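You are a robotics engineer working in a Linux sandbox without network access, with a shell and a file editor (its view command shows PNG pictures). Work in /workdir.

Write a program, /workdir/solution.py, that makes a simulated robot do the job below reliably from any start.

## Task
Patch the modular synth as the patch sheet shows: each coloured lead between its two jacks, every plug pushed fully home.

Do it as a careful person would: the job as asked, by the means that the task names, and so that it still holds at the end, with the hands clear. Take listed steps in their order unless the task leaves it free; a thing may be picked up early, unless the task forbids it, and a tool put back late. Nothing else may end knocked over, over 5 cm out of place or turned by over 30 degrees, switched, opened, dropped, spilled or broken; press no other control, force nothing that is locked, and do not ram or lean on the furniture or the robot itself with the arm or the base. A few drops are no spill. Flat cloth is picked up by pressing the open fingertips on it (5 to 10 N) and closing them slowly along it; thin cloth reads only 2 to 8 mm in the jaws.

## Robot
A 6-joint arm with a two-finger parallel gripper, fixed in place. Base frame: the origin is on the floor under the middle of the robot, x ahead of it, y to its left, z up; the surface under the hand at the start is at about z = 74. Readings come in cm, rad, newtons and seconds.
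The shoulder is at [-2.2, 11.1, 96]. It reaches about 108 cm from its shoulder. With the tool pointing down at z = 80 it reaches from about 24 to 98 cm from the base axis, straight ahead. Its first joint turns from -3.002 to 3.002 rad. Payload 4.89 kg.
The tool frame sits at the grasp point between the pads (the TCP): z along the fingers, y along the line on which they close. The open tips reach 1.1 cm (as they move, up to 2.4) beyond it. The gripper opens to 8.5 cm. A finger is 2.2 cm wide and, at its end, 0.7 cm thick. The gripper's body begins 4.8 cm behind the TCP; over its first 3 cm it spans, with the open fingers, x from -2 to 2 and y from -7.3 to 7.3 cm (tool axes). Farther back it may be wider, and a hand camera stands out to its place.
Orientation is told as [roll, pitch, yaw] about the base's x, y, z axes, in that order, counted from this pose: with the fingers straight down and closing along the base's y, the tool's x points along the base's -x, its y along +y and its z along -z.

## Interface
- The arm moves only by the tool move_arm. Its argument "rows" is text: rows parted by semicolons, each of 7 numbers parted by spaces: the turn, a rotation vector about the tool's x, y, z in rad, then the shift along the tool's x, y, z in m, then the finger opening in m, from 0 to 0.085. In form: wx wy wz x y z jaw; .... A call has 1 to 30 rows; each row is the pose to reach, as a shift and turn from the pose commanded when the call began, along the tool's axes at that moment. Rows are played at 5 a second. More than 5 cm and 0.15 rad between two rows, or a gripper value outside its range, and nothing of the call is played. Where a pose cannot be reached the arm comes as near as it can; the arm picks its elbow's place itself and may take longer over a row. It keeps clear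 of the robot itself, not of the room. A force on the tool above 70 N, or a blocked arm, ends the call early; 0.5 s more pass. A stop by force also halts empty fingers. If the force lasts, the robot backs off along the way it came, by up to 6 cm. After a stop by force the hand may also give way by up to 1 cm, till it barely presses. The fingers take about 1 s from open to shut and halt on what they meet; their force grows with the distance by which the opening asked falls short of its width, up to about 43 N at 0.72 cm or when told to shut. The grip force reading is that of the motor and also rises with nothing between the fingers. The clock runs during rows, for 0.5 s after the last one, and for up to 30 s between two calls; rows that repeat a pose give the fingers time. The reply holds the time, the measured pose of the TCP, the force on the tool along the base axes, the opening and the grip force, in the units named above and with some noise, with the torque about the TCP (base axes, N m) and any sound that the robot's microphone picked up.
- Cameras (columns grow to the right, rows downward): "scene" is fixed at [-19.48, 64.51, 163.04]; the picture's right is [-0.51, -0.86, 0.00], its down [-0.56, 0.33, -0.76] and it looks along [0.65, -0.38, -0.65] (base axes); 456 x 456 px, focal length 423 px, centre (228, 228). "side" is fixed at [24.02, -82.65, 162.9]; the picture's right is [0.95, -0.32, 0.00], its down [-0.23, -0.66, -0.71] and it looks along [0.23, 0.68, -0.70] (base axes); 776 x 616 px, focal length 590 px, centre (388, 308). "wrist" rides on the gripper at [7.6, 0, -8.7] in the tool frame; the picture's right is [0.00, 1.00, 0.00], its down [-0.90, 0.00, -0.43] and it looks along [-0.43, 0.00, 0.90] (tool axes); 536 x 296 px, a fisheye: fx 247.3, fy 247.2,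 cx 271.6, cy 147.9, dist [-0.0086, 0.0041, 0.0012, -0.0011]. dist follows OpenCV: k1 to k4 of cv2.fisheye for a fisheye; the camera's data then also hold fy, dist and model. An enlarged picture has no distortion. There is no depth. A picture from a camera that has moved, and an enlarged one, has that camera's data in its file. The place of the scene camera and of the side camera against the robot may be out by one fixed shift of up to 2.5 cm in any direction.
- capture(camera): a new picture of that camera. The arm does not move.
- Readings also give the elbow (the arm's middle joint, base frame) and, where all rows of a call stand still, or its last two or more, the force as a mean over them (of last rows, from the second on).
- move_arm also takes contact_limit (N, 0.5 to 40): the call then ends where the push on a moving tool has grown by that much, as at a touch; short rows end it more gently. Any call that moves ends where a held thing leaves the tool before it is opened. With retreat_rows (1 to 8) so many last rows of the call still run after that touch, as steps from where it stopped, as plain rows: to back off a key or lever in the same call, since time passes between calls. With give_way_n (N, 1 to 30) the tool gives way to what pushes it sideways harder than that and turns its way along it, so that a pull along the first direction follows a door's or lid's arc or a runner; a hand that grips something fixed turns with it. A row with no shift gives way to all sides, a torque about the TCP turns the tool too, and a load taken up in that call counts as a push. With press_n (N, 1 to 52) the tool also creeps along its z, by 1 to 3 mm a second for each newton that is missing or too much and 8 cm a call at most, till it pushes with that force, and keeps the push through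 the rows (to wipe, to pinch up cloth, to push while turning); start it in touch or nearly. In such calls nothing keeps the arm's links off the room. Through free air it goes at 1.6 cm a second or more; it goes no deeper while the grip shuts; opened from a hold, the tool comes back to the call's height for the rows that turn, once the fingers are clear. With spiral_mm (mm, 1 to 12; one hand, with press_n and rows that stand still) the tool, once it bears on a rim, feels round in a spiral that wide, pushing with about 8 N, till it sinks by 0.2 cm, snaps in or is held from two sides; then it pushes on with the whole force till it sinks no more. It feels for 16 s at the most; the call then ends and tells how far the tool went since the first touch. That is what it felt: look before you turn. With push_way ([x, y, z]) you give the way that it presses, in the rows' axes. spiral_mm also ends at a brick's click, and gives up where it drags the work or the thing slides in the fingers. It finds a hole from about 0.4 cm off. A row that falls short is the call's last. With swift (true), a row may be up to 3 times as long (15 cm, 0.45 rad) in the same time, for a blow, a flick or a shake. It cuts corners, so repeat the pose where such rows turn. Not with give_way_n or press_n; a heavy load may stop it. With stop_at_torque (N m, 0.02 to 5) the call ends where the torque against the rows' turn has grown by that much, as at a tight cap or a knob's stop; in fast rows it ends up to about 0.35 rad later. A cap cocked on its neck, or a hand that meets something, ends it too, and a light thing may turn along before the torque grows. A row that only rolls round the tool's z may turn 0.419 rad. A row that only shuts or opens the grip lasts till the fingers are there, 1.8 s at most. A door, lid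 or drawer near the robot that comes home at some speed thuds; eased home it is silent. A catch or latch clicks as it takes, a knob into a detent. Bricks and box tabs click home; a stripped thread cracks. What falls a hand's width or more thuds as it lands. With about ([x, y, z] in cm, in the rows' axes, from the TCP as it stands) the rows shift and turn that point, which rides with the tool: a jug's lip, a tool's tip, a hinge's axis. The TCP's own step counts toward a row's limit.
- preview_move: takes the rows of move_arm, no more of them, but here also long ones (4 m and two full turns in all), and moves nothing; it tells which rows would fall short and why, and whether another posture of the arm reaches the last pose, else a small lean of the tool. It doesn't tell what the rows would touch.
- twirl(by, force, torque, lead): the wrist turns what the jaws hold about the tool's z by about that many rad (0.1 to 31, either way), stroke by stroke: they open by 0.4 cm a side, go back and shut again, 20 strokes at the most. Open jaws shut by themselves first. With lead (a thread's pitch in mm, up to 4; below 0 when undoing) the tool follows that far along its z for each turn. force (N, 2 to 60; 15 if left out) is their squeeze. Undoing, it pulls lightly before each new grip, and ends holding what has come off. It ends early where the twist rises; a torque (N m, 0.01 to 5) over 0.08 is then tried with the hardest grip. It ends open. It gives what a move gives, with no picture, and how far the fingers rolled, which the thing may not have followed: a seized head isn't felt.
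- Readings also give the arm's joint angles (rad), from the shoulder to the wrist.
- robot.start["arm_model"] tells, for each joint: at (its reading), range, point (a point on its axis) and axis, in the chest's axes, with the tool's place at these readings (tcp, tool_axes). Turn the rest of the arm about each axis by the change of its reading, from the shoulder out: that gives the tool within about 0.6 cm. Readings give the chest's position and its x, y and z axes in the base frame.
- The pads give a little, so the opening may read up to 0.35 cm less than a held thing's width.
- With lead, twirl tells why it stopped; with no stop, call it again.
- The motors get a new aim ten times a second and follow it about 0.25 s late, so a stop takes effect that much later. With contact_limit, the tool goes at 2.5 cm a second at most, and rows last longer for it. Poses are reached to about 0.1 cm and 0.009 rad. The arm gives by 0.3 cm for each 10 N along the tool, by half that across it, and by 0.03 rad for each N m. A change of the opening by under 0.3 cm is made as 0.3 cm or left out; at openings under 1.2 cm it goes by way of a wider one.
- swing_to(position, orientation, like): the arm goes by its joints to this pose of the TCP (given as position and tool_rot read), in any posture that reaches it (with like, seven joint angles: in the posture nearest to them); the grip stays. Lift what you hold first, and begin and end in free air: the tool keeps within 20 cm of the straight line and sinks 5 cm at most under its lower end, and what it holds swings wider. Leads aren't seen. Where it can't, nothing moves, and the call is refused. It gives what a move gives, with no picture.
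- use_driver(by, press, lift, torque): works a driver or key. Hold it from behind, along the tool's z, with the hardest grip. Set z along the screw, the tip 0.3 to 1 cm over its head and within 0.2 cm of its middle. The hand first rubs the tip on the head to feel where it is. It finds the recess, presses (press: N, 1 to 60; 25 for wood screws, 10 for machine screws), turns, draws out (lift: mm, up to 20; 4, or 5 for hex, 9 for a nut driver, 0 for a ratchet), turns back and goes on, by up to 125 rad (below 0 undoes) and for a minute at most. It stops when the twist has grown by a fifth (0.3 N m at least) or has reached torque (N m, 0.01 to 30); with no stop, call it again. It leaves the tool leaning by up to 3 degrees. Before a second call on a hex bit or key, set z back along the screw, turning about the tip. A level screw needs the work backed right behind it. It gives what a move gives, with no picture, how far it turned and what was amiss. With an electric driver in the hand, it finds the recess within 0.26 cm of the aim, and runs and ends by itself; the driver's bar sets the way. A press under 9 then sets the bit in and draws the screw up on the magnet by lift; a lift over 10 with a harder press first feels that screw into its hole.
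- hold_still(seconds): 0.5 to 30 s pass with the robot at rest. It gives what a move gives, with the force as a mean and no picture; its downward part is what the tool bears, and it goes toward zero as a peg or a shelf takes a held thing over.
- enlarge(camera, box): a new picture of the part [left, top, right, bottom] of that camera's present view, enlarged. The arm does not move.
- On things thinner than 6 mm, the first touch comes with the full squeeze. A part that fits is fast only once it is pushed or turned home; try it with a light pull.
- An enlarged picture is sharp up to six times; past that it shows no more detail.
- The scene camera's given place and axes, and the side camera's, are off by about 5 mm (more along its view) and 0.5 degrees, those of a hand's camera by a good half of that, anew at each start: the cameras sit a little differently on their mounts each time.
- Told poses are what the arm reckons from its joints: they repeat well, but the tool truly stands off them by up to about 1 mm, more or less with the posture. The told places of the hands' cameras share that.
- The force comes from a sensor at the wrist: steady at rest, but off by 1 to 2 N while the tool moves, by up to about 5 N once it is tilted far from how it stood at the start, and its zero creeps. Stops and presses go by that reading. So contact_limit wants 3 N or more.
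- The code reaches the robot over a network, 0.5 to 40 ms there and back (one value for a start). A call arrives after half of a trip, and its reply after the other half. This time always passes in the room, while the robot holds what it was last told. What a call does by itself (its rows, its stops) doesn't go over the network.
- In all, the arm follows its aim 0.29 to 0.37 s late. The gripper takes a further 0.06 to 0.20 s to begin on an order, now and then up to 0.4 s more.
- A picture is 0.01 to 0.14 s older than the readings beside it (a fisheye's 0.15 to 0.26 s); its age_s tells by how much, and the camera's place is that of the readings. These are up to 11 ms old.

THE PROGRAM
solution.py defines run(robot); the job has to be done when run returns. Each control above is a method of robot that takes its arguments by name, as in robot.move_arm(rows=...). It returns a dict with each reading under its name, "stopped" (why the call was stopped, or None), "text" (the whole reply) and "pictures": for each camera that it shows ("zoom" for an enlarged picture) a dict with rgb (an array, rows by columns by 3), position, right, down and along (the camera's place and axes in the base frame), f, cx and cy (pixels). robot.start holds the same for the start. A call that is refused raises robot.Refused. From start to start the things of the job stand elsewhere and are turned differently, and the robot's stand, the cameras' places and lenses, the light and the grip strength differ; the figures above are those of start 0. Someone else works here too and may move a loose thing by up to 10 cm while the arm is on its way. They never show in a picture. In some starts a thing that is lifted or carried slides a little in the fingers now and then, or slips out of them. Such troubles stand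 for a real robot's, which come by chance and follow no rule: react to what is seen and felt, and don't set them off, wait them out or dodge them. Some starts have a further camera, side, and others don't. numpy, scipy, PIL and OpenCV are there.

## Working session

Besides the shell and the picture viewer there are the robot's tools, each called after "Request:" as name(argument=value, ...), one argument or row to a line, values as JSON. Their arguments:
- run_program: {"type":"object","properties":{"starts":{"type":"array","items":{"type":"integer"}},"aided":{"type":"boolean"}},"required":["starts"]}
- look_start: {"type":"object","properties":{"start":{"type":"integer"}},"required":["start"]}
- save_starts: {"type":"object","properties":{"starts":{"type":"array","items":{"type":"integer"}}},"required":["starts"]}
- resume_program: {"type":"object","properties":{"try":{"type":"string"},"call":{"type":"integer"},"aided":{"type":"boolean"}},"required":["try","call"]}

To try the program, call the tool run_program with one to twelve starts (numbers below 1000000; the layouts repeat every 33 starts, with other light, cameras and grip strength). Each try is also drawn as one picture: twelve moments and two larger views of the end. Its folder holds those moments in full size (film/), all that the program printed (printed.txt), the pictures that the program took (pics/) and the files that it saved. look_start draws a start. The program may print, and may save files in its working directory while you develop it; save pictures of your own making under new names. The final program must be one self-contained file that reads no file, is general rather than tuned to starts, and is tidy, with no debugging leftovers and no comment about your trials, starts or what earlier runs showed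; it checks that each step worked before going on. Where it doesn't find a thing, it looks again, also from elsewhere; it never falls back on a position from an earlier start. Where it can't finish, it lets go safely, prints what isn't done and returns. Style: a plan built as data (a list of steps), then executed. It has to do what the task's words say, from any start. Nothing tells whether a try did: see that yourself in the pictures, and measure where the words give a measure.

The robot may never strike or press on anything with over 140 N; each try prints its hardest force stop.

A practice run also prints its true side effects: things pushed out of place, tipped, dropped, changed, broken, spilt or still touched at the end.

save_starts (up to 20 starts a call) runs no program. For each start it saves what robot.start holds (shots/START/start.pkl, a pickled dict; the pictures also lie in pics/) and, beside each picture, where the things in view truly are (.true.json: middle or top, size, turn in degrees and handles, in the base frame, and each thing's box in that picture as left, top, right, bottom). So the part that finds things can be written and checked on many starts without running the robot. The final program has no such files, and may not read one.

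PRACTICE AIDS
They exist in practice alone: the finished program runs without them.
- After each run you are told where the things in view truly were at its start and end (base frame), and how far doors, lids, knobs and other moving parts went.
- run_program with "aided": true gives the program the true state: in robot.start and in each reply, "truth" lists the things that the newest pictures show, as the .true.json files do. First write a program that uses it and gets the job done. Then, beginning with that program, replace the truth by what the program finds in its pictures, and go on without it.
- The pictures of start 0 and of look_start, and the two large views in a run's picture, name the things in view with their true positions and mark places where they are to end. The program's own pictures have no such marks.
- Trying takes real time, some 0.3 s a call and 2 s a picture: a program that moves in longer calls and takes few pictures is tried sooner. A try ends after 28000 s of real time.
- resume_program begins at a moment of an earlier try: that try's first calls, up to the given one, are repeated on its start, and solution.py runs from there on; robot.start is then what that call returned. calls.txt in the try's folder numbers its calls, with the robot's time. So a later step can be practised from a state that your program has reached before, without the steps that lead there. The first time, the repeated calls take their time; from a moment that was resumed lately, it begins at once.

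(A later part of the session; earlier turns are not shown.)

Request:
run_program(
  starts=[2,5,18],
)

```text
start 2: the program crashed; ended at 5524 s after 3363 calls; force stops 0; side effects: ms case was pushed out of place; picture: runs/014_start2/film.png
truly, at the start (base frame, cm): blue synth lead middle [44.7, 66.9, 74.2]; blue synth plug middle [55.2, 67.8, 74.5], turned 37.0 degrees; blue synth plug middle [54.7, 63.6, 74.5], turned -6.0 degrees; yellow synth lead middle [58.1, -32.5, 75.1]; yellow synth plug middle [68.3, -30.4, 75.4], turned -44.0 degrees; yellow synth plug middle [68.3, -34.6, 75.4], turned -77.0 degrees; green synth lead middle [58.0, 46.5, 75.1]; green synth plug middle [68.4, 48.6, 75.4], turned 81.0 degrees; green synth plug middle [68.4, 44.4, 75.4], turned -58.0 degrees; red synth lead middle [43.8, 4.0, 75.1]; red synth plug middle [41.7, 14.3, 75.4], turned 162.0 degrees; red synth plug middle [45.9, 14.3, 75.4], turned 167.0 degrees; orange synth lead middle [56.0, -54.2, 74.2]; orange synth plug middle [66.1, -51.6, 74.5], turned -46.0 degrees; orange synth plug middle [66.3, -55.8, 74.5], turned -76.0 degrees; purple synth lead middle [43.8, 35.5, 75.1]
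truly, at the end (base frame, cm): blue synth lead middle [27.5, 25.2, 70.7]; blue synth plug middle [26.3, 26.3, 52.7], turned 16.0 degrees; blue synth plug middle [33.3, 28.2, 84.6], turned 101.0 degrees; yellow synth lead middle [27.4, 23.3, 71.3]; yellow synth plug middle [34.3, 25.7, 84.6], turned -41.0 degrees; yellow synth plug middle [28.1, 22.9, 53.4], turned 123.0 degrees; green synth lead middle [31.1, 12.7, 82.5]; green synth plug middle [41.4, 8.6, 84.7], turned -64.0 degrees; green synth plug middle [35.4, 23.2, 84.6], turned -62.0 degrees; red synth lead middle [31.8, 9.7, 80.8]; red synth plug middle [38.4, 15.9, 84.6], turned 109.0 degrees; red synth plug middle [40.4, 11.0, 84.6], turned 113.0 degrees; orange synth lead middle [35.6, -1.0, 82.2]; orange synth plug middle [45.5, -1.2, 84.7], turned 107.0 degrees; orange synth plug middle [42.5, 6.1, 84.7], turned 112.0 degrees; purple synth lead middle [37.5, -4.2, 80.9]
othing moved
red plug home in jack 8 from the left: row 1 steps farther than a row can; nothing moved
green plug home in jack 9 from the left: row 1 steps farther than a row can; nothing moved
orange plug home in jack 10 from the left: row 1 steps farther than a row can; nothing moved
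yellow plug home in jack 11 from the left: row 1 steps farther than a row can; nothing moved
purple plug home in jack 12 from the left: row 1 steps farther than a row can; nothing moved
orange plug home in jack 13 from the left: row 1 steps farther than a row can; nothing moved
purple plug home in jack 14 from the left: row 1 steps farther than a row can; nothing moved
pink plug home in jack 15 from the left: row 1 steps farther than a row can; nothing moved
pink plug home in jack 16 from the left: row 1 steps farther than a row can; nothing moved
Traceback (most recent call last):
  File "solution.py", line 1331, in run
    try: _run(robot)
         ~~~~^^^^^^^
  File "solution.py", line 1300, in run
    final(patcher)  # dev
    ~~~~~^^^^^^^^^
  File "solution.py", line 1328, in final
    keep("end", [job.look_from(job.hand.aim_camera(job.panel.point(0, 5), 36, job.panel.yaw, -0.1), square(job.panel.point(0, 5), 22))], job)
                 ~~~~~~~~~~~~~^^^^^^^^^^^^^^^^^^^^^^^^^^^^^^^^^^^^^^^^^^^^^^^^^^^^^^^^^^^^^^^^^^^^^^^^^^^^^^^^^^^^^^^^^^^^^^^^^^^^^^^^
  File "solution.py", line 750, in look_from
    self.hand.go(*pose)
    ~~~~~~~~~~~~^^^^^^^
  File "solution.py", line 665, in go
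    return self.through([(position, self.yaw if yaw is None else yaw, self.lean if lean is None else lean)],
           ~~~~~~~~~~~~^^^^^^^^^^^^^^^^^^^^^^^^^^^^^^^^^^^^^^^^^^^^^^^^^^^^^^^^^^^^^^^^^^^^^^^^^^^^^^^^^^^^^
  File "solution.py", line 656, in through
    stopped = self.send(rows, **options)
  File "solution.py", line 628, in send
    return self.note(self.robot.move_arm(rows=text, **options))
                     ~~~~~~~~~~~~~~~~~~~^^^^^^^^^^^^^^^^^^^^^^
Refused: row 1 steps farther than a row can; nothing moved

start 5: the program ran to its end; ended at 6561 s after 4203 calls; force stops 0; side effects: none; picture: runs/014_start5/film.png
truly, at the start (base frame, cm): blue synth lead middle [19.8, 86.3, 74.2]; blue synth plug middle [20.1, 96.7, 74.5], turned 120.0 degrees; blue synth plug middle [24.2, 95.8, 74.5], turned 77.0 degrees; yellow synth lead middle [89.5, 22.2, 75.1]; yellow synth plug middle [94.9, 31.2, 75.4], turned 3.0 degrees; yellow synth plug middle [98.0, 28.3, 75.4], turned -30.0 degrees; green synth lead middle [31.6, 76.0, 75.1]; green synth plug middle [37.1, 85.0, 75.4], turned 128.0 degrees; green synth plug middle [40.2, 82.1, 75.4], turned -11.0 degrees; red synth lead middle [53.0, 36.6, 75.1]; red synth plug middle [44.0, 42.2, 75.4], turned -151.0 degrees; red synth plug middle [46.9, 45.2, 75.4], turned -146.0 degrees; orange synth lead middle [107.2, 1.4, 74.2]; orange synth plug middle [106.4, 11.9, 74.5], turned 172.0 degrees; orange synth plug middle [110.6, 11.4, 74.5], turned 172.0 degrees; purple synth lead middle [29.9, 58.2, 75.1]
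truly, at the end (base frame, cm): blue synth lead middle [19.8, 86.3, 74.2]; blue synth plug middle [20.1, 96.7, 74.5], turned 120.0 degrees; blue synth plug middle [24.2, 95.8, 74.5], turned 77.0 degrees; yellow synth lead middle [52.8, 48.3, 84.0]; yellow synth plug middle [47.4, 59.7, 84.7], turned 127.0 degrees; yellow synth plug middle [65.6, 44.4, 84.7], turned 139.0 degrees; green synth lead middle [41.9, 51.5, 78.4]; green synth plug middle [33.7, 62.4, 75.4], turned 28.0 degrees; green synth plug middle [49.4, 58.0, 84.7], turned -42.0 degrees; red synth lead middle [52.8, 44.1, 80.9]; red synth plug middle [55.5, 52.9, 84.7], turned 138.0 degrees; red synth plug middle [59.5, 49.5, 84.7], turned 140.0 degrees; orange synth lead middle [107.2, 1.4, 74.2]; orange synth plug middle [106.4, 11.9, 74.5], turned 172.0 degrees; orange synth plug middle [110.6, 11.4, 74.5], turned 172.0 degrees; purple synth lead middle [63.7, 34.1, 81.7]
ue plug is no longer where it was seen
blue lead, jack 1: the blue plug is no longer where it was seen
blue lead, jack 1: the blue plug is no longer where it was seen
blue lead, jack 1: the blue plug is no longer where it was seen
blue plug home in jack 1 from the left: no plug is home in it
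blue lead, jack 4: the blue plug is no longer where it was seen
blue lead, jack 4: the blue plug is no longer where it was seen
blue lead, jack 4: the blue plug is no longer where it was seen
blue lead, jack 4: the blue plug is no longer where it was seen
blue lead, jack 4: the blue plug is no longer where it was seen
blue lead, jack 4: the blue plug is no longer where it was seen
blue lead, jack 4: the blue plug is no longer where it was seen
blue plug home in jack 4 from the left: no plug is home in it
green lead, jack 9: the green plug is no longer where it was seen
green lead, jack 9: the green plug is no longer where it was seen
green lead, jack 9: the green plug is no longer where it was seen
green lead, jack 9: the green plug is no longer where it was seen
green lead, jack 9: the green plug is no longer where it was seen
green lead, jack 9: the green plug is no longer where it was seen
green plug home in jack 9 from the left: no plug is home in it
orange lead, jack 10: the orange lead cannot be reached
orange lead, jack 10: the orange lead cannot be reached
orange lead, jack 10: the orange lead cannot be reached
orange lead, jack 10: the orange lead cannot be reached
orange lead, jack 10: the orange lead cannot be reached
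orange lead, jack 10: the orange lead cannot be reached
orange lead, jack 10: the orange lead cannot be reached
orange plug home in jack 10 from the left: no plug is home in it
orange lead, jack 13: the orange lead cannot be reached
orange lead, jack 13: the orange lead cannot be reached
orange lead, jack 13: the orange lead cannot be reached
orange lead, jack 13: the orange lead cannot be reached
orange lead, jack 13: the orange lead cannot be reached
orange lead, jack 13: the orange lead cannot be reached
orange lead, jack 13: the orange lead cannot be reached
orange plug home in jack 13 from the left: no plug is home in it
purple plug home in jack 14 from the left: no plug is home in it
Not done: blue plug home in jack 1 from the left; blue plug home in jack 4 from the left; green plug home in jack 9 from the left; orange plug home in jack 10 from the left; orange plug home in jack 13 from the left; purple plug home in jack 14 from the left

start 18: the program ran to its end; ended at 12310 s after 6869 calls; force stops 0; side effects: none; picture: runs/014_start18/film.png
truly, at the start (base frame, cm): blue synth lead middle [18.7, 83.7, 74.2]; blue synth plug middle [19.5, 94.1, 74.5], turned 118.0 degrees; blue synth plug middle [23.6, 93.0, 74.5], turned 74.0 degrees; yellow synth lead middle [78.2, 11.0, 75.1]; yellow synth plug middle [84.0, 19.8, 75.4], turned 1.0 degrees; yellow synth plug middle [86.9, 16.8, 75.4], turned -32.0 degrees; green synth lead middle [22.2, 66.9, 75.1]; green synth plug middle [28.1, 75.6, 75.4], turned 126.0 degrees; green synth plug middle [31.1, 72.7, 75.4], turned -13.0 degrees; red synth lead middle [42.3, 26.7, 75.1]; red synth plug middle [33.5, 32.6, 75.4], turned -153.0 degrees; red synth plug middle [36.5,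 35.5, 75.4], turned -148.0 degrees; orange synth lead middle [81.4, -8.4, 74.2]; orange synth plug middle [90.3, -2.9, 74.5], turned -28.0 degrees; orange synth plug middle [91.7, -6.8, 74.5], turned -58.0 degrees; purple synth lead middle [20.0, 49.1, 75.1]
truly, at the end (base frame, cm): blue synth lead middle [37.3, 42.9, 81.0]; blue synth plug middle [37.5, 51.9, 84.7], turned 149.0 degrees; blue synth plug middle [44.3, 47.9, 84.7], turned -45.0 degrees; yellow synth lead middle [74.2, 18.8, 75.1]; yellow synth plug middle [84.1, 21.4, 75.4], turned -79.0 degrees; yellow synth plug middle [84.7, 17.6, 75.4], turned 42.0 degrees; green synth lead middle [32.4, 43.4, 78.0]; green synth plug middle [22.4, 53.7, 75.4], turned 37.0 degrees; green synth plug middle [42.1, 49.3, 84.7], turned -14.0 degrees; red synth lead middle [47.4, 36.0, 81.4]; red synth plug middle [48.9, 45.2, 84.7], turned 149.0 degrees; red synth plug middle [53.5, 42.6, 84.7], turned 150.0 degrees; orange synth lead middle [65.6, 23.5, 77.6]; orange synth plug middle [64.5, 34.9, 84.5], turned -23.0 degrees; orange synth plug middle [79.8, 20.5, 75.4], turned 90.0 degrees; purple synth lead middle [60.5, 28.7, 80.8]
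r where it was seen
green lead, jack 9: the green plug is no longer where it was seen
green lead, jack 9: the green plug is no longer where it was seen
green plug home in jack 9 from the left: no plug is home in it
orange plug home in jack 10 from the left: no plug is home in it
yellow lead, jack 11: the yellow lead was not found
yellow lead, jack 11: the yellow lead was not found
yellow lead, jack 11: the yellow lead was not found
yellow lead, jack 11: the yellow lead was not found
yellow lead, jack 11: the yellow lead was not found
yellow lead, jack 11: the yellow lead was not found
yellow lead, jack 11: the yellow lead was not found
yellow plug home in jack 11 from the left: no plug is home in it
orange plug home in jack 13 from the left: no plug is home in it
yellow lead, jack 2: the yellow lead was not found
yellow lead, jack 2: the yellow lead was not found
yellow lead, jack 2: the yellow lead was not found
yellow lead, jack 2: the yellow lead was not found
yellow lead, jack 2: the yellow lead was not found
yellow lead, jack 2: the yellow lead was not found
yellow lead, jack 2: the yellow lead was not found
yellow plug home in jack 2 from the left: no plug is home in it
green lead, jack 9: the green plug is no longer where it was seen
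green lead, jack 9: the green plug is no longer where it was seen
green lead, jack 9: the green plug is no longer where it was seen
green lead, jack 9: the green plug is no longer where it was seen
green lead, jack 9: the green plug is no longer where it was seen
green lead, jack 9: the green plug is no longer where it was seen
green lead, jack 9: the green plug is no longer where it was seen
green plug home in jack 9 from the left: no plug is home in it
orange plug home in jack 10 from the left: no plug is home in it
yellow lead, jack 11: the yellow lead was not found
yellow lead, jack 11: the yellow lead was not found
yellow lead, jack 11: the yellow lead was not found
yellow lead, jack 11: the yellow lead was not found
yellow lead, jack 11: the yellow lead was not found
yellow lead, jack 11: the yellow lead was not found
yellow lead, jack 11: the yellow lead was not found
yellow plug home in jack 11 from the left: no plug is home in it
orange plug home in jack 13 from the left: no plug is home in it
Not done: yellow plug home in jack 2 from the left; green plug home in jack 9 from the left; orange plug home in jack 10 from the left; yellow plug home in jack 11 from the left; orange plug home in jack 13 from the left
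```

```bash
cd /workdir; grep -v '^#' runs/014_start2/log.txt | grep -E "^(press|GAP|TROUBLE|FAILED|enter)" | cut -c1-200 | head -75
```

```text
enter 0.00 1.48:-0,0.1,-0 1.25:0,-0.1,0 1.08:-1,1.9,1 0.93:-2,4.5,2 0.67:-1,4.4,1 0.53:-1,8.9,2
press 15 0.66:-2,2.8,1 0.65:-1,8.9,3 0.60:-1,10.4,3 0.51:1,13.4,3 0.34:0,13.2,0 0.23:0,13.7,0 0.01:-0,13.2,-1 -0.04:-1,13.8,-0 -0.15:1,13.0,-1 -0.25:1,13.4,-1 -0.26:2,13.2,-1 -0.32:1,14.2,-0 -0.41:2,1
GAP 15 [15 -0.10]
enter 0.00 1.55:0,-0.0,0 1.29:-1,1.3,0 1.27:-2,6.3,2 0.96:-2,5.0,2 0.69:-1,5.0,2 0.56:-1,9.6,0
press 14 0.70:-2,6.0,1 0.69:-1,9.8,2 0.63:-2,12.8,2 0.57:-3,15.1,3 0.46:-1,16.2,1 0.29:-1,14.1,1 0.09:0,14.2,1 0.00:1,16.0,1 -0.21:1,13.6,-0 -0.28:1,15.5,0 -0.39:1,14.9,-0 -0.53:3,12.9,-1
GAP 14 [14 0.01] [15 -0.11]
enter 0.00 1.42:0,0.3,0 1.19:0,0.2,0 1.05:-2,2.6,1 0.81:-1,4.2,0 0.63:-0,5.6,1
press 13 0.69:-3,4.6,1 0.68:-1,7.5,0 0.63:-1,9.4,2 0.57:0,11.5,1 0.48:0,14.1,1 0.22:-1,12.1,0 0.06:-1,12.1,0 0.04:-1,16.1,1 0.03:-1,16.8,1 -0.20:-0,12.3,-1 -0.21:0,14.4,0 -0.26:2,17.0,0 -0.32:2,17.3,0
GAP 13 [13 -0.02] [14 -0.01]
enter 0.00 1.47:-0,-0.1,-0 1.23:-0,0.3,-0 1.01:-1,2.7,1 0.84:-2,3.2,1 0.67:-2,4.7,2 0.52:-1,7.9,2
press 11 0.64:-1,2.9,1 0.63:-3,8.2,2 0.55:-2,11.2,3 0.42:-2,11.3,3 0.28:-2,10.4,0 0.11:-0,10.2,0 0.09:-1,15.6,1 0.08:-0,15.8,1 0.07:-1,19.2,2
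GAP 11 [11 -0.07]
enter 0.00 1.46:-0,-0.2,-0 1.21:-0,0.1,0 1.00:-0,1.5,-1 0.77:-0,3.9,-0 0.57:-1,5.2,-0
press 5 0.64:-1,2.8,1 0.55:-0,7.4,1 0.50:0,9.1,1 0.45:-1,11.5,2 0.32:-1,12.4,0 0.21:1,12.1,0 0.01:0,11.8,0 0.01:0,11.6,-0 -0.00:-1,14.2,1 -0.00:0,18.4,2
GAP 5 [5 -0.04]
enter 0.00 1.45:-0,0.0,-0 1.25:-1,0.4,-0 1.04:-2,1.6,-1 0.78:-4,2.9,0 0.56:-2,4.7,0
press 7 0.59:-2,5.0,1 0.49:-1,7.3,2 0.40:-1,8.5,2 0.32:-2,8.6,1 0.16:-1,8.7,0 0.00:-1,8.6,-0 -0.01:-2,12.3,0
GAP 7 [7 -0.03]
enter 0.00 1.44:-0,0.3,0 1.20:-0,0.3,0 0.99:-2,2.2,0 0.79:-1,5.0,1 0.61:-1,5.7,1
press 2 0.70:-0,3.1,1 0.59:0,7.6,2 0.55:1,9.5,2 0.52:-0,12.1,3 0.43:1,14.1,2 0.34:1,15.1,2 0.21:0,14.9,1 -0.02:0,14.9,1 -0.02:1,14.6,-1 -0.15:-0,14.5,1 -0.25:-3,15.2,-1 -0.39:-1,14.8,-0 -0.40:-2,16.8,
GAP 2 [2 -0.00]
GAP 8 [7 -0.01]
TROUBLE green 8 the green plug is no longer where it was seen
GAP 2 [2 -0.01]
GAP 8 [7 -0.02]
TROUBLE green 8 the green plug is no longer where it was seen
GAP 2 [2 -0.01]
GAP 8 [7 -0.01]
enter 0.00 1.45:0,0.0,-0 1.25:-1,1.0,-0 1.09:-2,3.5,0 0.96:-1,6.4,1 0.70:-1,5.9,1 0.61:-2,10.9,2
press 8 0.77:-1,2.8,1 0.76:-0,9.9,2 0.78:-1,12.2,3 0.70:0,14.9,1 0.61:-0,17.4,2 0.42:0,16.0,1 0.32:0,16.1,2 0.18:0,18.0,2 0.17:-0,21.1,0 0.12:1,25.4,2
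GAP 8 [7 -0.02] [8 0.03]
GAP 1 [2 -0.03]
TROUBLE yellow 1 the yellow plug is no longer where it was seen
GAP 1 [2 -0.01]
TROUBLE yellow 1 the yellow plug is no longer where it was seen
GAP 1 [2 -0.01]
TROUBLE yellow 1 the yellow plug is no longer where it was seen
GAP 1 [2 0.02]
TROUBLE yellow 1 the yellow plug is no longer where it was seen
GAP 1 [2 -0.04]
TROUBLE yellow 1 the yellow plug is no longer where it was seen
GAP 1 [2 -0.01]
enter 0.00 1.48:0,0.3,-0 1.26:-0,0.3,-0 1.06:-1,1.3,-0 0.88:-1,5.0,1 0.62:-1,5.0,1
press 1 0.67:-1,5.1,1 0.62:0,9.2,2 0.59:-0,11.6,3 0.55:-1,14.2,4 0.49:0,16.1,2 0.31:-1,16.1,2 0.28:0,17.3,2 0.06:-1,13.7,-1 -0.10:-1,16.3,2 -0.20:-2,14.1,-1 -0.51:-3,10.5,0
GAP 1 [1 0.37] [2 -0.02]
press 1 0.37:-2,4.9,2 0.36:-0,8.6,2 0.36:0,14.0,4 0.31:0,16.7,2 0.19:-0,16.6,2 -0.03:-1,14.0,1 -0.18:-0,14.2,1 -0.30:-1,14.6,-1 -0.45:-1,16.7,1
GAP 1 [1 -0.04] [2 -0.01]
GAP 10 [11 -0.06]
TROUBLE yellow 10 stopped in row 4: the held thing left the tool; the commanded pose is now the measured one
GAP 10 [11 -0.02]
TROUBLE yellow 10 stopped in row 21: the held thing left the tool; the commanded pose is now the measured one
GAP 10 [11 -0.02]
TROUBLE yellow 10 the yellow lead cannot be reached
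TROUBLE yellow 10 the yellow lead cannot be reached
TROUBLE yellow 10 the yellow lead cannot be reached
TROUBLE yellow 10 the yellow lead cannot be reached
TROUBLE yellow 10 the yellow lead cannot be reached
FAILED yellow plug home in jack 11 from the left no plug is home in it
GAP 0 [1 0.10] [2 -0.06]
enter 0.00 1.51:-0,-0.1,-0 1.28:0,0.2,-0 1.06:-1,1.4,-0 0.86:-1,3.7,1 0.62:-1,3.2,1
press 0 0.63:-1,6.3,2 0.58:-2,8.2,2 0.55:-1,8.8,1 0.49:0,11.5,2 0.43:-1,14.0,2 0.38:-1,15.3,3 0.05:-0,11.8,-1 -0.06:-1,13.7,1 -0.13:-1,14.0,-1 -0.15:-1,16.3,2 -0.31:1,13.6,-1 -0.33:-1,16.5,2 -0.52:-1,
GAP 0 [0 0.02] [1 0.18] [2 0.02]
GAP 3 [2 0.02]
enter 0.00 1.53:-0,0.3,-0 1.25:-0,0.6,0 1.05:-1,2.2,2 0.93:-1,4.1,2 0.66:-1,3.9,2 0.54:-0,7.3,0
press 0 0.64:-1,2.6,1 0.64:-0,6.8,2 0.50:1,9.9,2 0.29:-0,8.1,0 0.17:1,7.8,1 0.09:0,8.9,-0 0.08:-0,13.7,2 0.08:-1,13.0,-1 -0.01:-0,14.6,0 -0.07:-0,15.1,0 -0.08:-0,15.5,0 -0.30:-2,13.2,0 -0.31:-2,14.8,1
GAP 3 [2 -0.00]
GAP 0 [0 -0.00] [1 0.17] [2 0.01]
enter 0.00 1.44:-0,0.1,-0 1.21:-0,0.4,-1 1.01:-1,2.7,0 0.74:0,2.9,0 0.63:0,4.7,1
press 0 0.66:0,3.7,1 0.64:-1,5.7,2 0.60:-0,7.9,3 0.50:-1,8.8,1 0.33:-0,9.8,1 0.28:-1,9.8,1 0.06:-0,10.2,1 0.03:-1,10.7,1 0.02:1,15.6,2
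GAP 3 [2 0.01]
GAP 0 [0 -0.01] [1 0.15] [2 -0.00]
enter 0.00 1.45:0,-0.1,-0 1.24:0,0.3,0 1.04:-0,2.2,0 0.76:-0,2.1,0 0.61:1,4.1,1
press 0 0.64:-1,5.6,2 0.56:-0,8.1,3 0.52:-0,9.2,3 0.42:-1,10.9,2 0.18:-1,8.1,1 0.06:-1,8.8,0 0.05:1,13.8,2 0.04:0,16.6,2
GAP 3 [2 0.01]
GAP 0 [0 -0.02] [1 0.15] [2 -0.02]
```

```bash
cd /workdir; wc -l src/*.py devlog.py; cat src/a_geom.py src/e_hand.py
```

```text
  104 src/a_geom.py
  197 src/b_synth.py
  249 src/c_plug.py
   17 src/d_sheet.py
  127 src/e_hand.py
  608 src/f_job.py
   30 devlog.py
 1332 total
import functools
import itertools
from collections import namedtuple

import cv2
import numpy as np
from scipy import ndimage
from scipy.optimize import least_squares
from scipy.spatial import cKDTree
from scipy.spatial.transform import Rotation

UP = np.array([0.0, 0.0, 1.0])
TOOL_DOWN = np.diag([-1.0, 1.0, -1.0])
TABLE_Z, BOARD_Z = 74.0, 74.9
SYNTH_TOP_Z = 88.0
TOP_LENGTH, TOP_DEPTH = 43.0, 10.0
JACKS, JACK_PITCH, JACK_BELOW_TOP = 16, 2.65, 3.3


def unit(v):
    v = np.asarray(v, float)
    return v / np.linalg.norm(v, axis=-1, keepdims=True)


def heading(angle):
    return np.array([np.cos(angle), np.sin(angle), 0.0])


def bearing(v):
    return np.arctan2(v[1], v[0])


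def wrap(angle):
    return (angle + np.pi) % (2 * np.pi) - np.pi


def tool_axes(yaw, lean=0.0):
    """Fingers down, camera trailing the heading yaw; lean tips the fingers forward along it."""
    return Rotation.from_euler("yz", [-lean, yaw]).as_matrix() @ TOOL_DOWN


class View:
    """A picture with its camera, optionally corrected by a mounting error (shift, turn)."""

    def __init__(self, picture, mount=None):
        self.picture = picture
        self.rgb = picture["rgb"]
        self.position = np.array(picture["position"], float)
        self.axes = np.column_stack([picture["right"], picture["down"], picture["along"]])
        if mount is not None:
            self.position = self.position + self.axes @ mount[:3]
            self.axes = self.axes @ Rotation.from_rotvec(mount[3:]).as_matrix()
        self.focal = np.array([picture["f"], picture.get("fy", picture["f"])])
        self.centre = np.array([picture["cx"], picture["cy"]]) - 0.5
        self.dist = picture["dist"] if picture.get("model") == "fisheye" else None

    def project(self, points):
        q = (np.asarray(points, float) - self.position) @ self.axes
        if self.dist is None:
            return self.centre + self.focal * q[..., :2] / np.maximum(q[..., 2:], 1e-3)
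        radius = np.hypot(q[..., :1], q[..., 1:2]) + 1e-9
        angle = np.arctan2(radius, q[..., 2:])
        bent = angle * (1 + sum(k * angle ** (2 * i + 2) for i, k in enumerate(self.dist)))
        return self.centre + self.focal * bent * q[..., :2] / radius

    def ray(self, pixels):
        xy = (np.asarray(pixels, float) - self.centre) / self.focal
        return unit(np.concatenate([xy, np.ones_like(xy[..., :1])], -1)) @ self.axes.T

    def sample(self, points, image=None):
        """The picture's values at a grid of points in space, and where it shows them."""
        image = self.rgb if image is None else image
        uv = self.project(points).astype(np.float32)
        height, width = image.shape[:2]
        seen = (uv[..., 0] >= 0) & (uv[..., 0] <= width - 1) & (uv[..., 1] >= 0) & (uv[..., 1] <= height - 1)
        return cv2.remap(image, uv[..., 0], uv[..., 1], cv2.INTER_LINEAR, borderMode=cv2.BORDER_REPLICATE), seen


def grid(origin, across, down, width, height, step):
    """Points on a plane, as an image whose columns run along `across` and rows along `down`."""
    columns, rows = np.meshgrid(np.arange(0, width, step), np.arange(0, height, step))
    return np.asarray(origin, float) + columns[..., None] * np.asarray(across) + rows[..., None] * np.asarray(down)


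class Panel:
    """The synth's front: the middle of the jack row and the way into the jacks."""

    def __init__(self, middle, yaw):
        self.middle, self.yaw = np.array(middle, float), yaw
        self.inward = heading(yaw)
        self.right = heading(yaw - np.pi / 2)

    def point(self, right, out, up=0.0):
        return self.middle + right * self.right - out * self.inward + up * UP

    def local(self, points):
        offset = np.asarray(points) - self.middle
        return np.stack([offset @ self.right, -offset @ self.inward, offset[..., 2]], -1)

    def offset(self, jack):
        return (jack - (JACKS - 1) / 2) * JACK_PITCH

    def jack(self, jack, out=0.0):
        return self.point(self.offset(jack), out)


CAMERA_PLACE = np.array([7.65, 0.0, -8.7])
CAMERA_LOOK = np.array([-0.43, 0.0, 0.903])
SHOULDER = np.array([6.0, 0.0, 96.0])
WRIST_LINKS = (13.3, 10.0, 24.2)
LONGEST_STRETCH, WRIST_RANGE = 80.6, 2.93
OPEN = 8.5


class Trouble(Exception):
    """A step did not work out."""


def stretch(position, axes):
    """How far the wrist stands from the shoulder, in the arm's plane, with the tool at that pose."""
    wrist = position - WRIST_LINKS[2] * axes[:, 2] - SHOULDER
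    aside = heading(bearing(wrist) - np.arcsin(min(WRIST_LINKS[0] / np.hypot(*wrist[:2]), 1)) + np.pi / 2)
    return np.linalg.norm(wrist - WRIST_LINKS[1] * unit(np.cross(axes[:, 2], aside)) - WRIST_LINKS[0] * aside)


def reaching_axes(position, yaw, lean):
    """The tool's axes, tipped away from the robot as far as it takes to reach the position."""
    hinge = unit(np.cross(position - SHOULDER, UP))
    for tilt in np.radians(np.arange(0, 61, 1)):
        axes = Rotation.from_rotvec(tilt * hinge).as_matrix() @ tool_axes(yaw, lean)
        if stretch(position, axes) <= LONGEST_STRETCH:
            break
    return axes


def wrist_turn(position, yaw):
    """How far the hand is turned away from the arm's own direction."""
    offset = position - SHOULDER
    return wrap(yaw - bearing(offset) + np.arcsin(min(WRIST_LINKS[0] / np.hypot(*offset[:2]), 1)))


class Hand:
    """Moves the gripper by position, heading and lean, and looks through its camera."""

    def __init__(self, robot):
        self.robot = robot
        self.mount = np.zeros(6)
        self.jaw = OPEN
        self.note(robot.start)
        self.yaw, self.lean = bearing(self.axes[:, 1]) - np.pi / 2, 0.0
        self.first_pose = self.position, self.axes

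    def note(self, reply):
        self.reply = reply
        self.position = np.array(reply["position"], float)
        self.axes = Rotation.from_euler("xyz", reply["tool_rot"]).as_matrix() @ TOOL_DOWN
        self.force = np.array(reply.get("mean force", reply["wrist_force"]), float)
        self.width = reply["grip_width"]
        return reply["stopped"]

    def send(self, rows, **options):
        """Play (turn, shift) rows given in the tool's axes; tells why the arm stopped early, if it did."""
        text = "; ".join(" ".join(f"{value:.6f}" for value in (*turn, *np.divide(shift, 100), self.jaw / 100))
                         for turn, shift in rows)
        return self.note(self.robot.move_arm(rows=text, **options))

    def route(self, goals, step, turn):
        """Poses along straight legs through the goals, turning the way that the wrist's range allows."""
        corners = [np.array([*self.position, wrist_turn(self.position, self.yaw), self.lean])]
        corners += [np.array([*position, wrist_turn(position, yaw), lean]) for position, yaw, lean in goals]
        poses = []
        for start, end in zip(corners, corners[1:]):
            count = int(np.ceil(max(np.linalg.norm((end - start)[:3]) / step, np.hypot(*(end - start)[3:]) / turn, 0.1)))
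            for between in np.linspace(start, end, count + 1)[1:]:
                poses.append((between[:3], between[3] - wrist_turn(between[:3], 0.0), between[4]))
        return poses

    def through(self, goals, step=4.0, turn=0.11, **options):
        """Go through (position, yaw, lean) goals; tells why the arm stopped early, if it did."""
        poses = self.route(goals, step, turn)
        poses += poses[-1:] * 2
        while poses:
            rows, last = [], Rotation.identity()
            while poses and len(rows) < 30:
                position, yaw, lean = poses[0]
                wanted = Rotation.from_matrix(self.axes.T @ reaching_axes(position, yaw, lean))
                change = (last.inv() * wanted).as_rotvec()
                part = min(1.0, 0.14 / (np.linalg.norm(change) + 1e-9))
                last = last * Rotation.from_rotvec(part * change)
                rows.append((last.as_rotvec(), (position - self.position) @ self.axes))
                if part == 1.0:
                    poses.pop(0)
            stopped = self.send(rows, **options)
            self.yaw, self.lean = yaw, lean
            if stopped:
                self.yaw = bearing(self.axes[:, 1]) - np.pi / 2
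                self.lean = np.arcsin(np.clip(-self.axes[2, 0], -1, 1))
                return stopped
        return None

    def go(self, position, yaw=None, lean=None, **options):
        return self.through([(position, self.yaw if yaw is None else yaw, self.lean if lean is None else lean)],
                            **options)

    def nudge(self, shift, rows=1, **options):
        """Shift the aim, whatever the arm has given under load, and let the force settle."""
        parts = [*np.arange(1, rows + 1) / rows, 1, 1]
        return self.send([(np.zeros(3), part * np.asarray(shift) @ self.axes) for part in parts], **options)

    def set_jaw(self, opening):
        self.jaw = opening
        return self.nudge(np.zeros(3))

    def aim_camera(self, target, distance, yaw, lean):
        """The pose from which the camera looks straight at the target."""
        axes = tool_axes(yaw, lean)
        return target - axes @ (CAMERA_PLACE + distance * CAMERA_LOOK), yaw, lean

    def look(self):
        return View(self.robot.capture(camera="wrist")["pictures"]["wrist"], self.mount)

    def zoom(self, points):
        """An enlarged picture that holds the points."""
        lens = View(self.robot.start["pictures"]["wrist"], self.mount)
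        position, axes = self.first_pose
        pixels = lens.project(position + (np.asarray(points) - self.position) @ self.axes @ axes.T)
        size = lens.rgb.shape[1::-1]
        low = np.clip(pixels.min(0), 0, np.subtract(size, 30))
        high = np.clip(pixels.max(0), low + 30, size)
        box = [int(round(value)) for value in (*low, *high)]
        return View(self.robot.enlarge(camera="wrist", box=box)["pictures"]["zoom"], self.mount)
```

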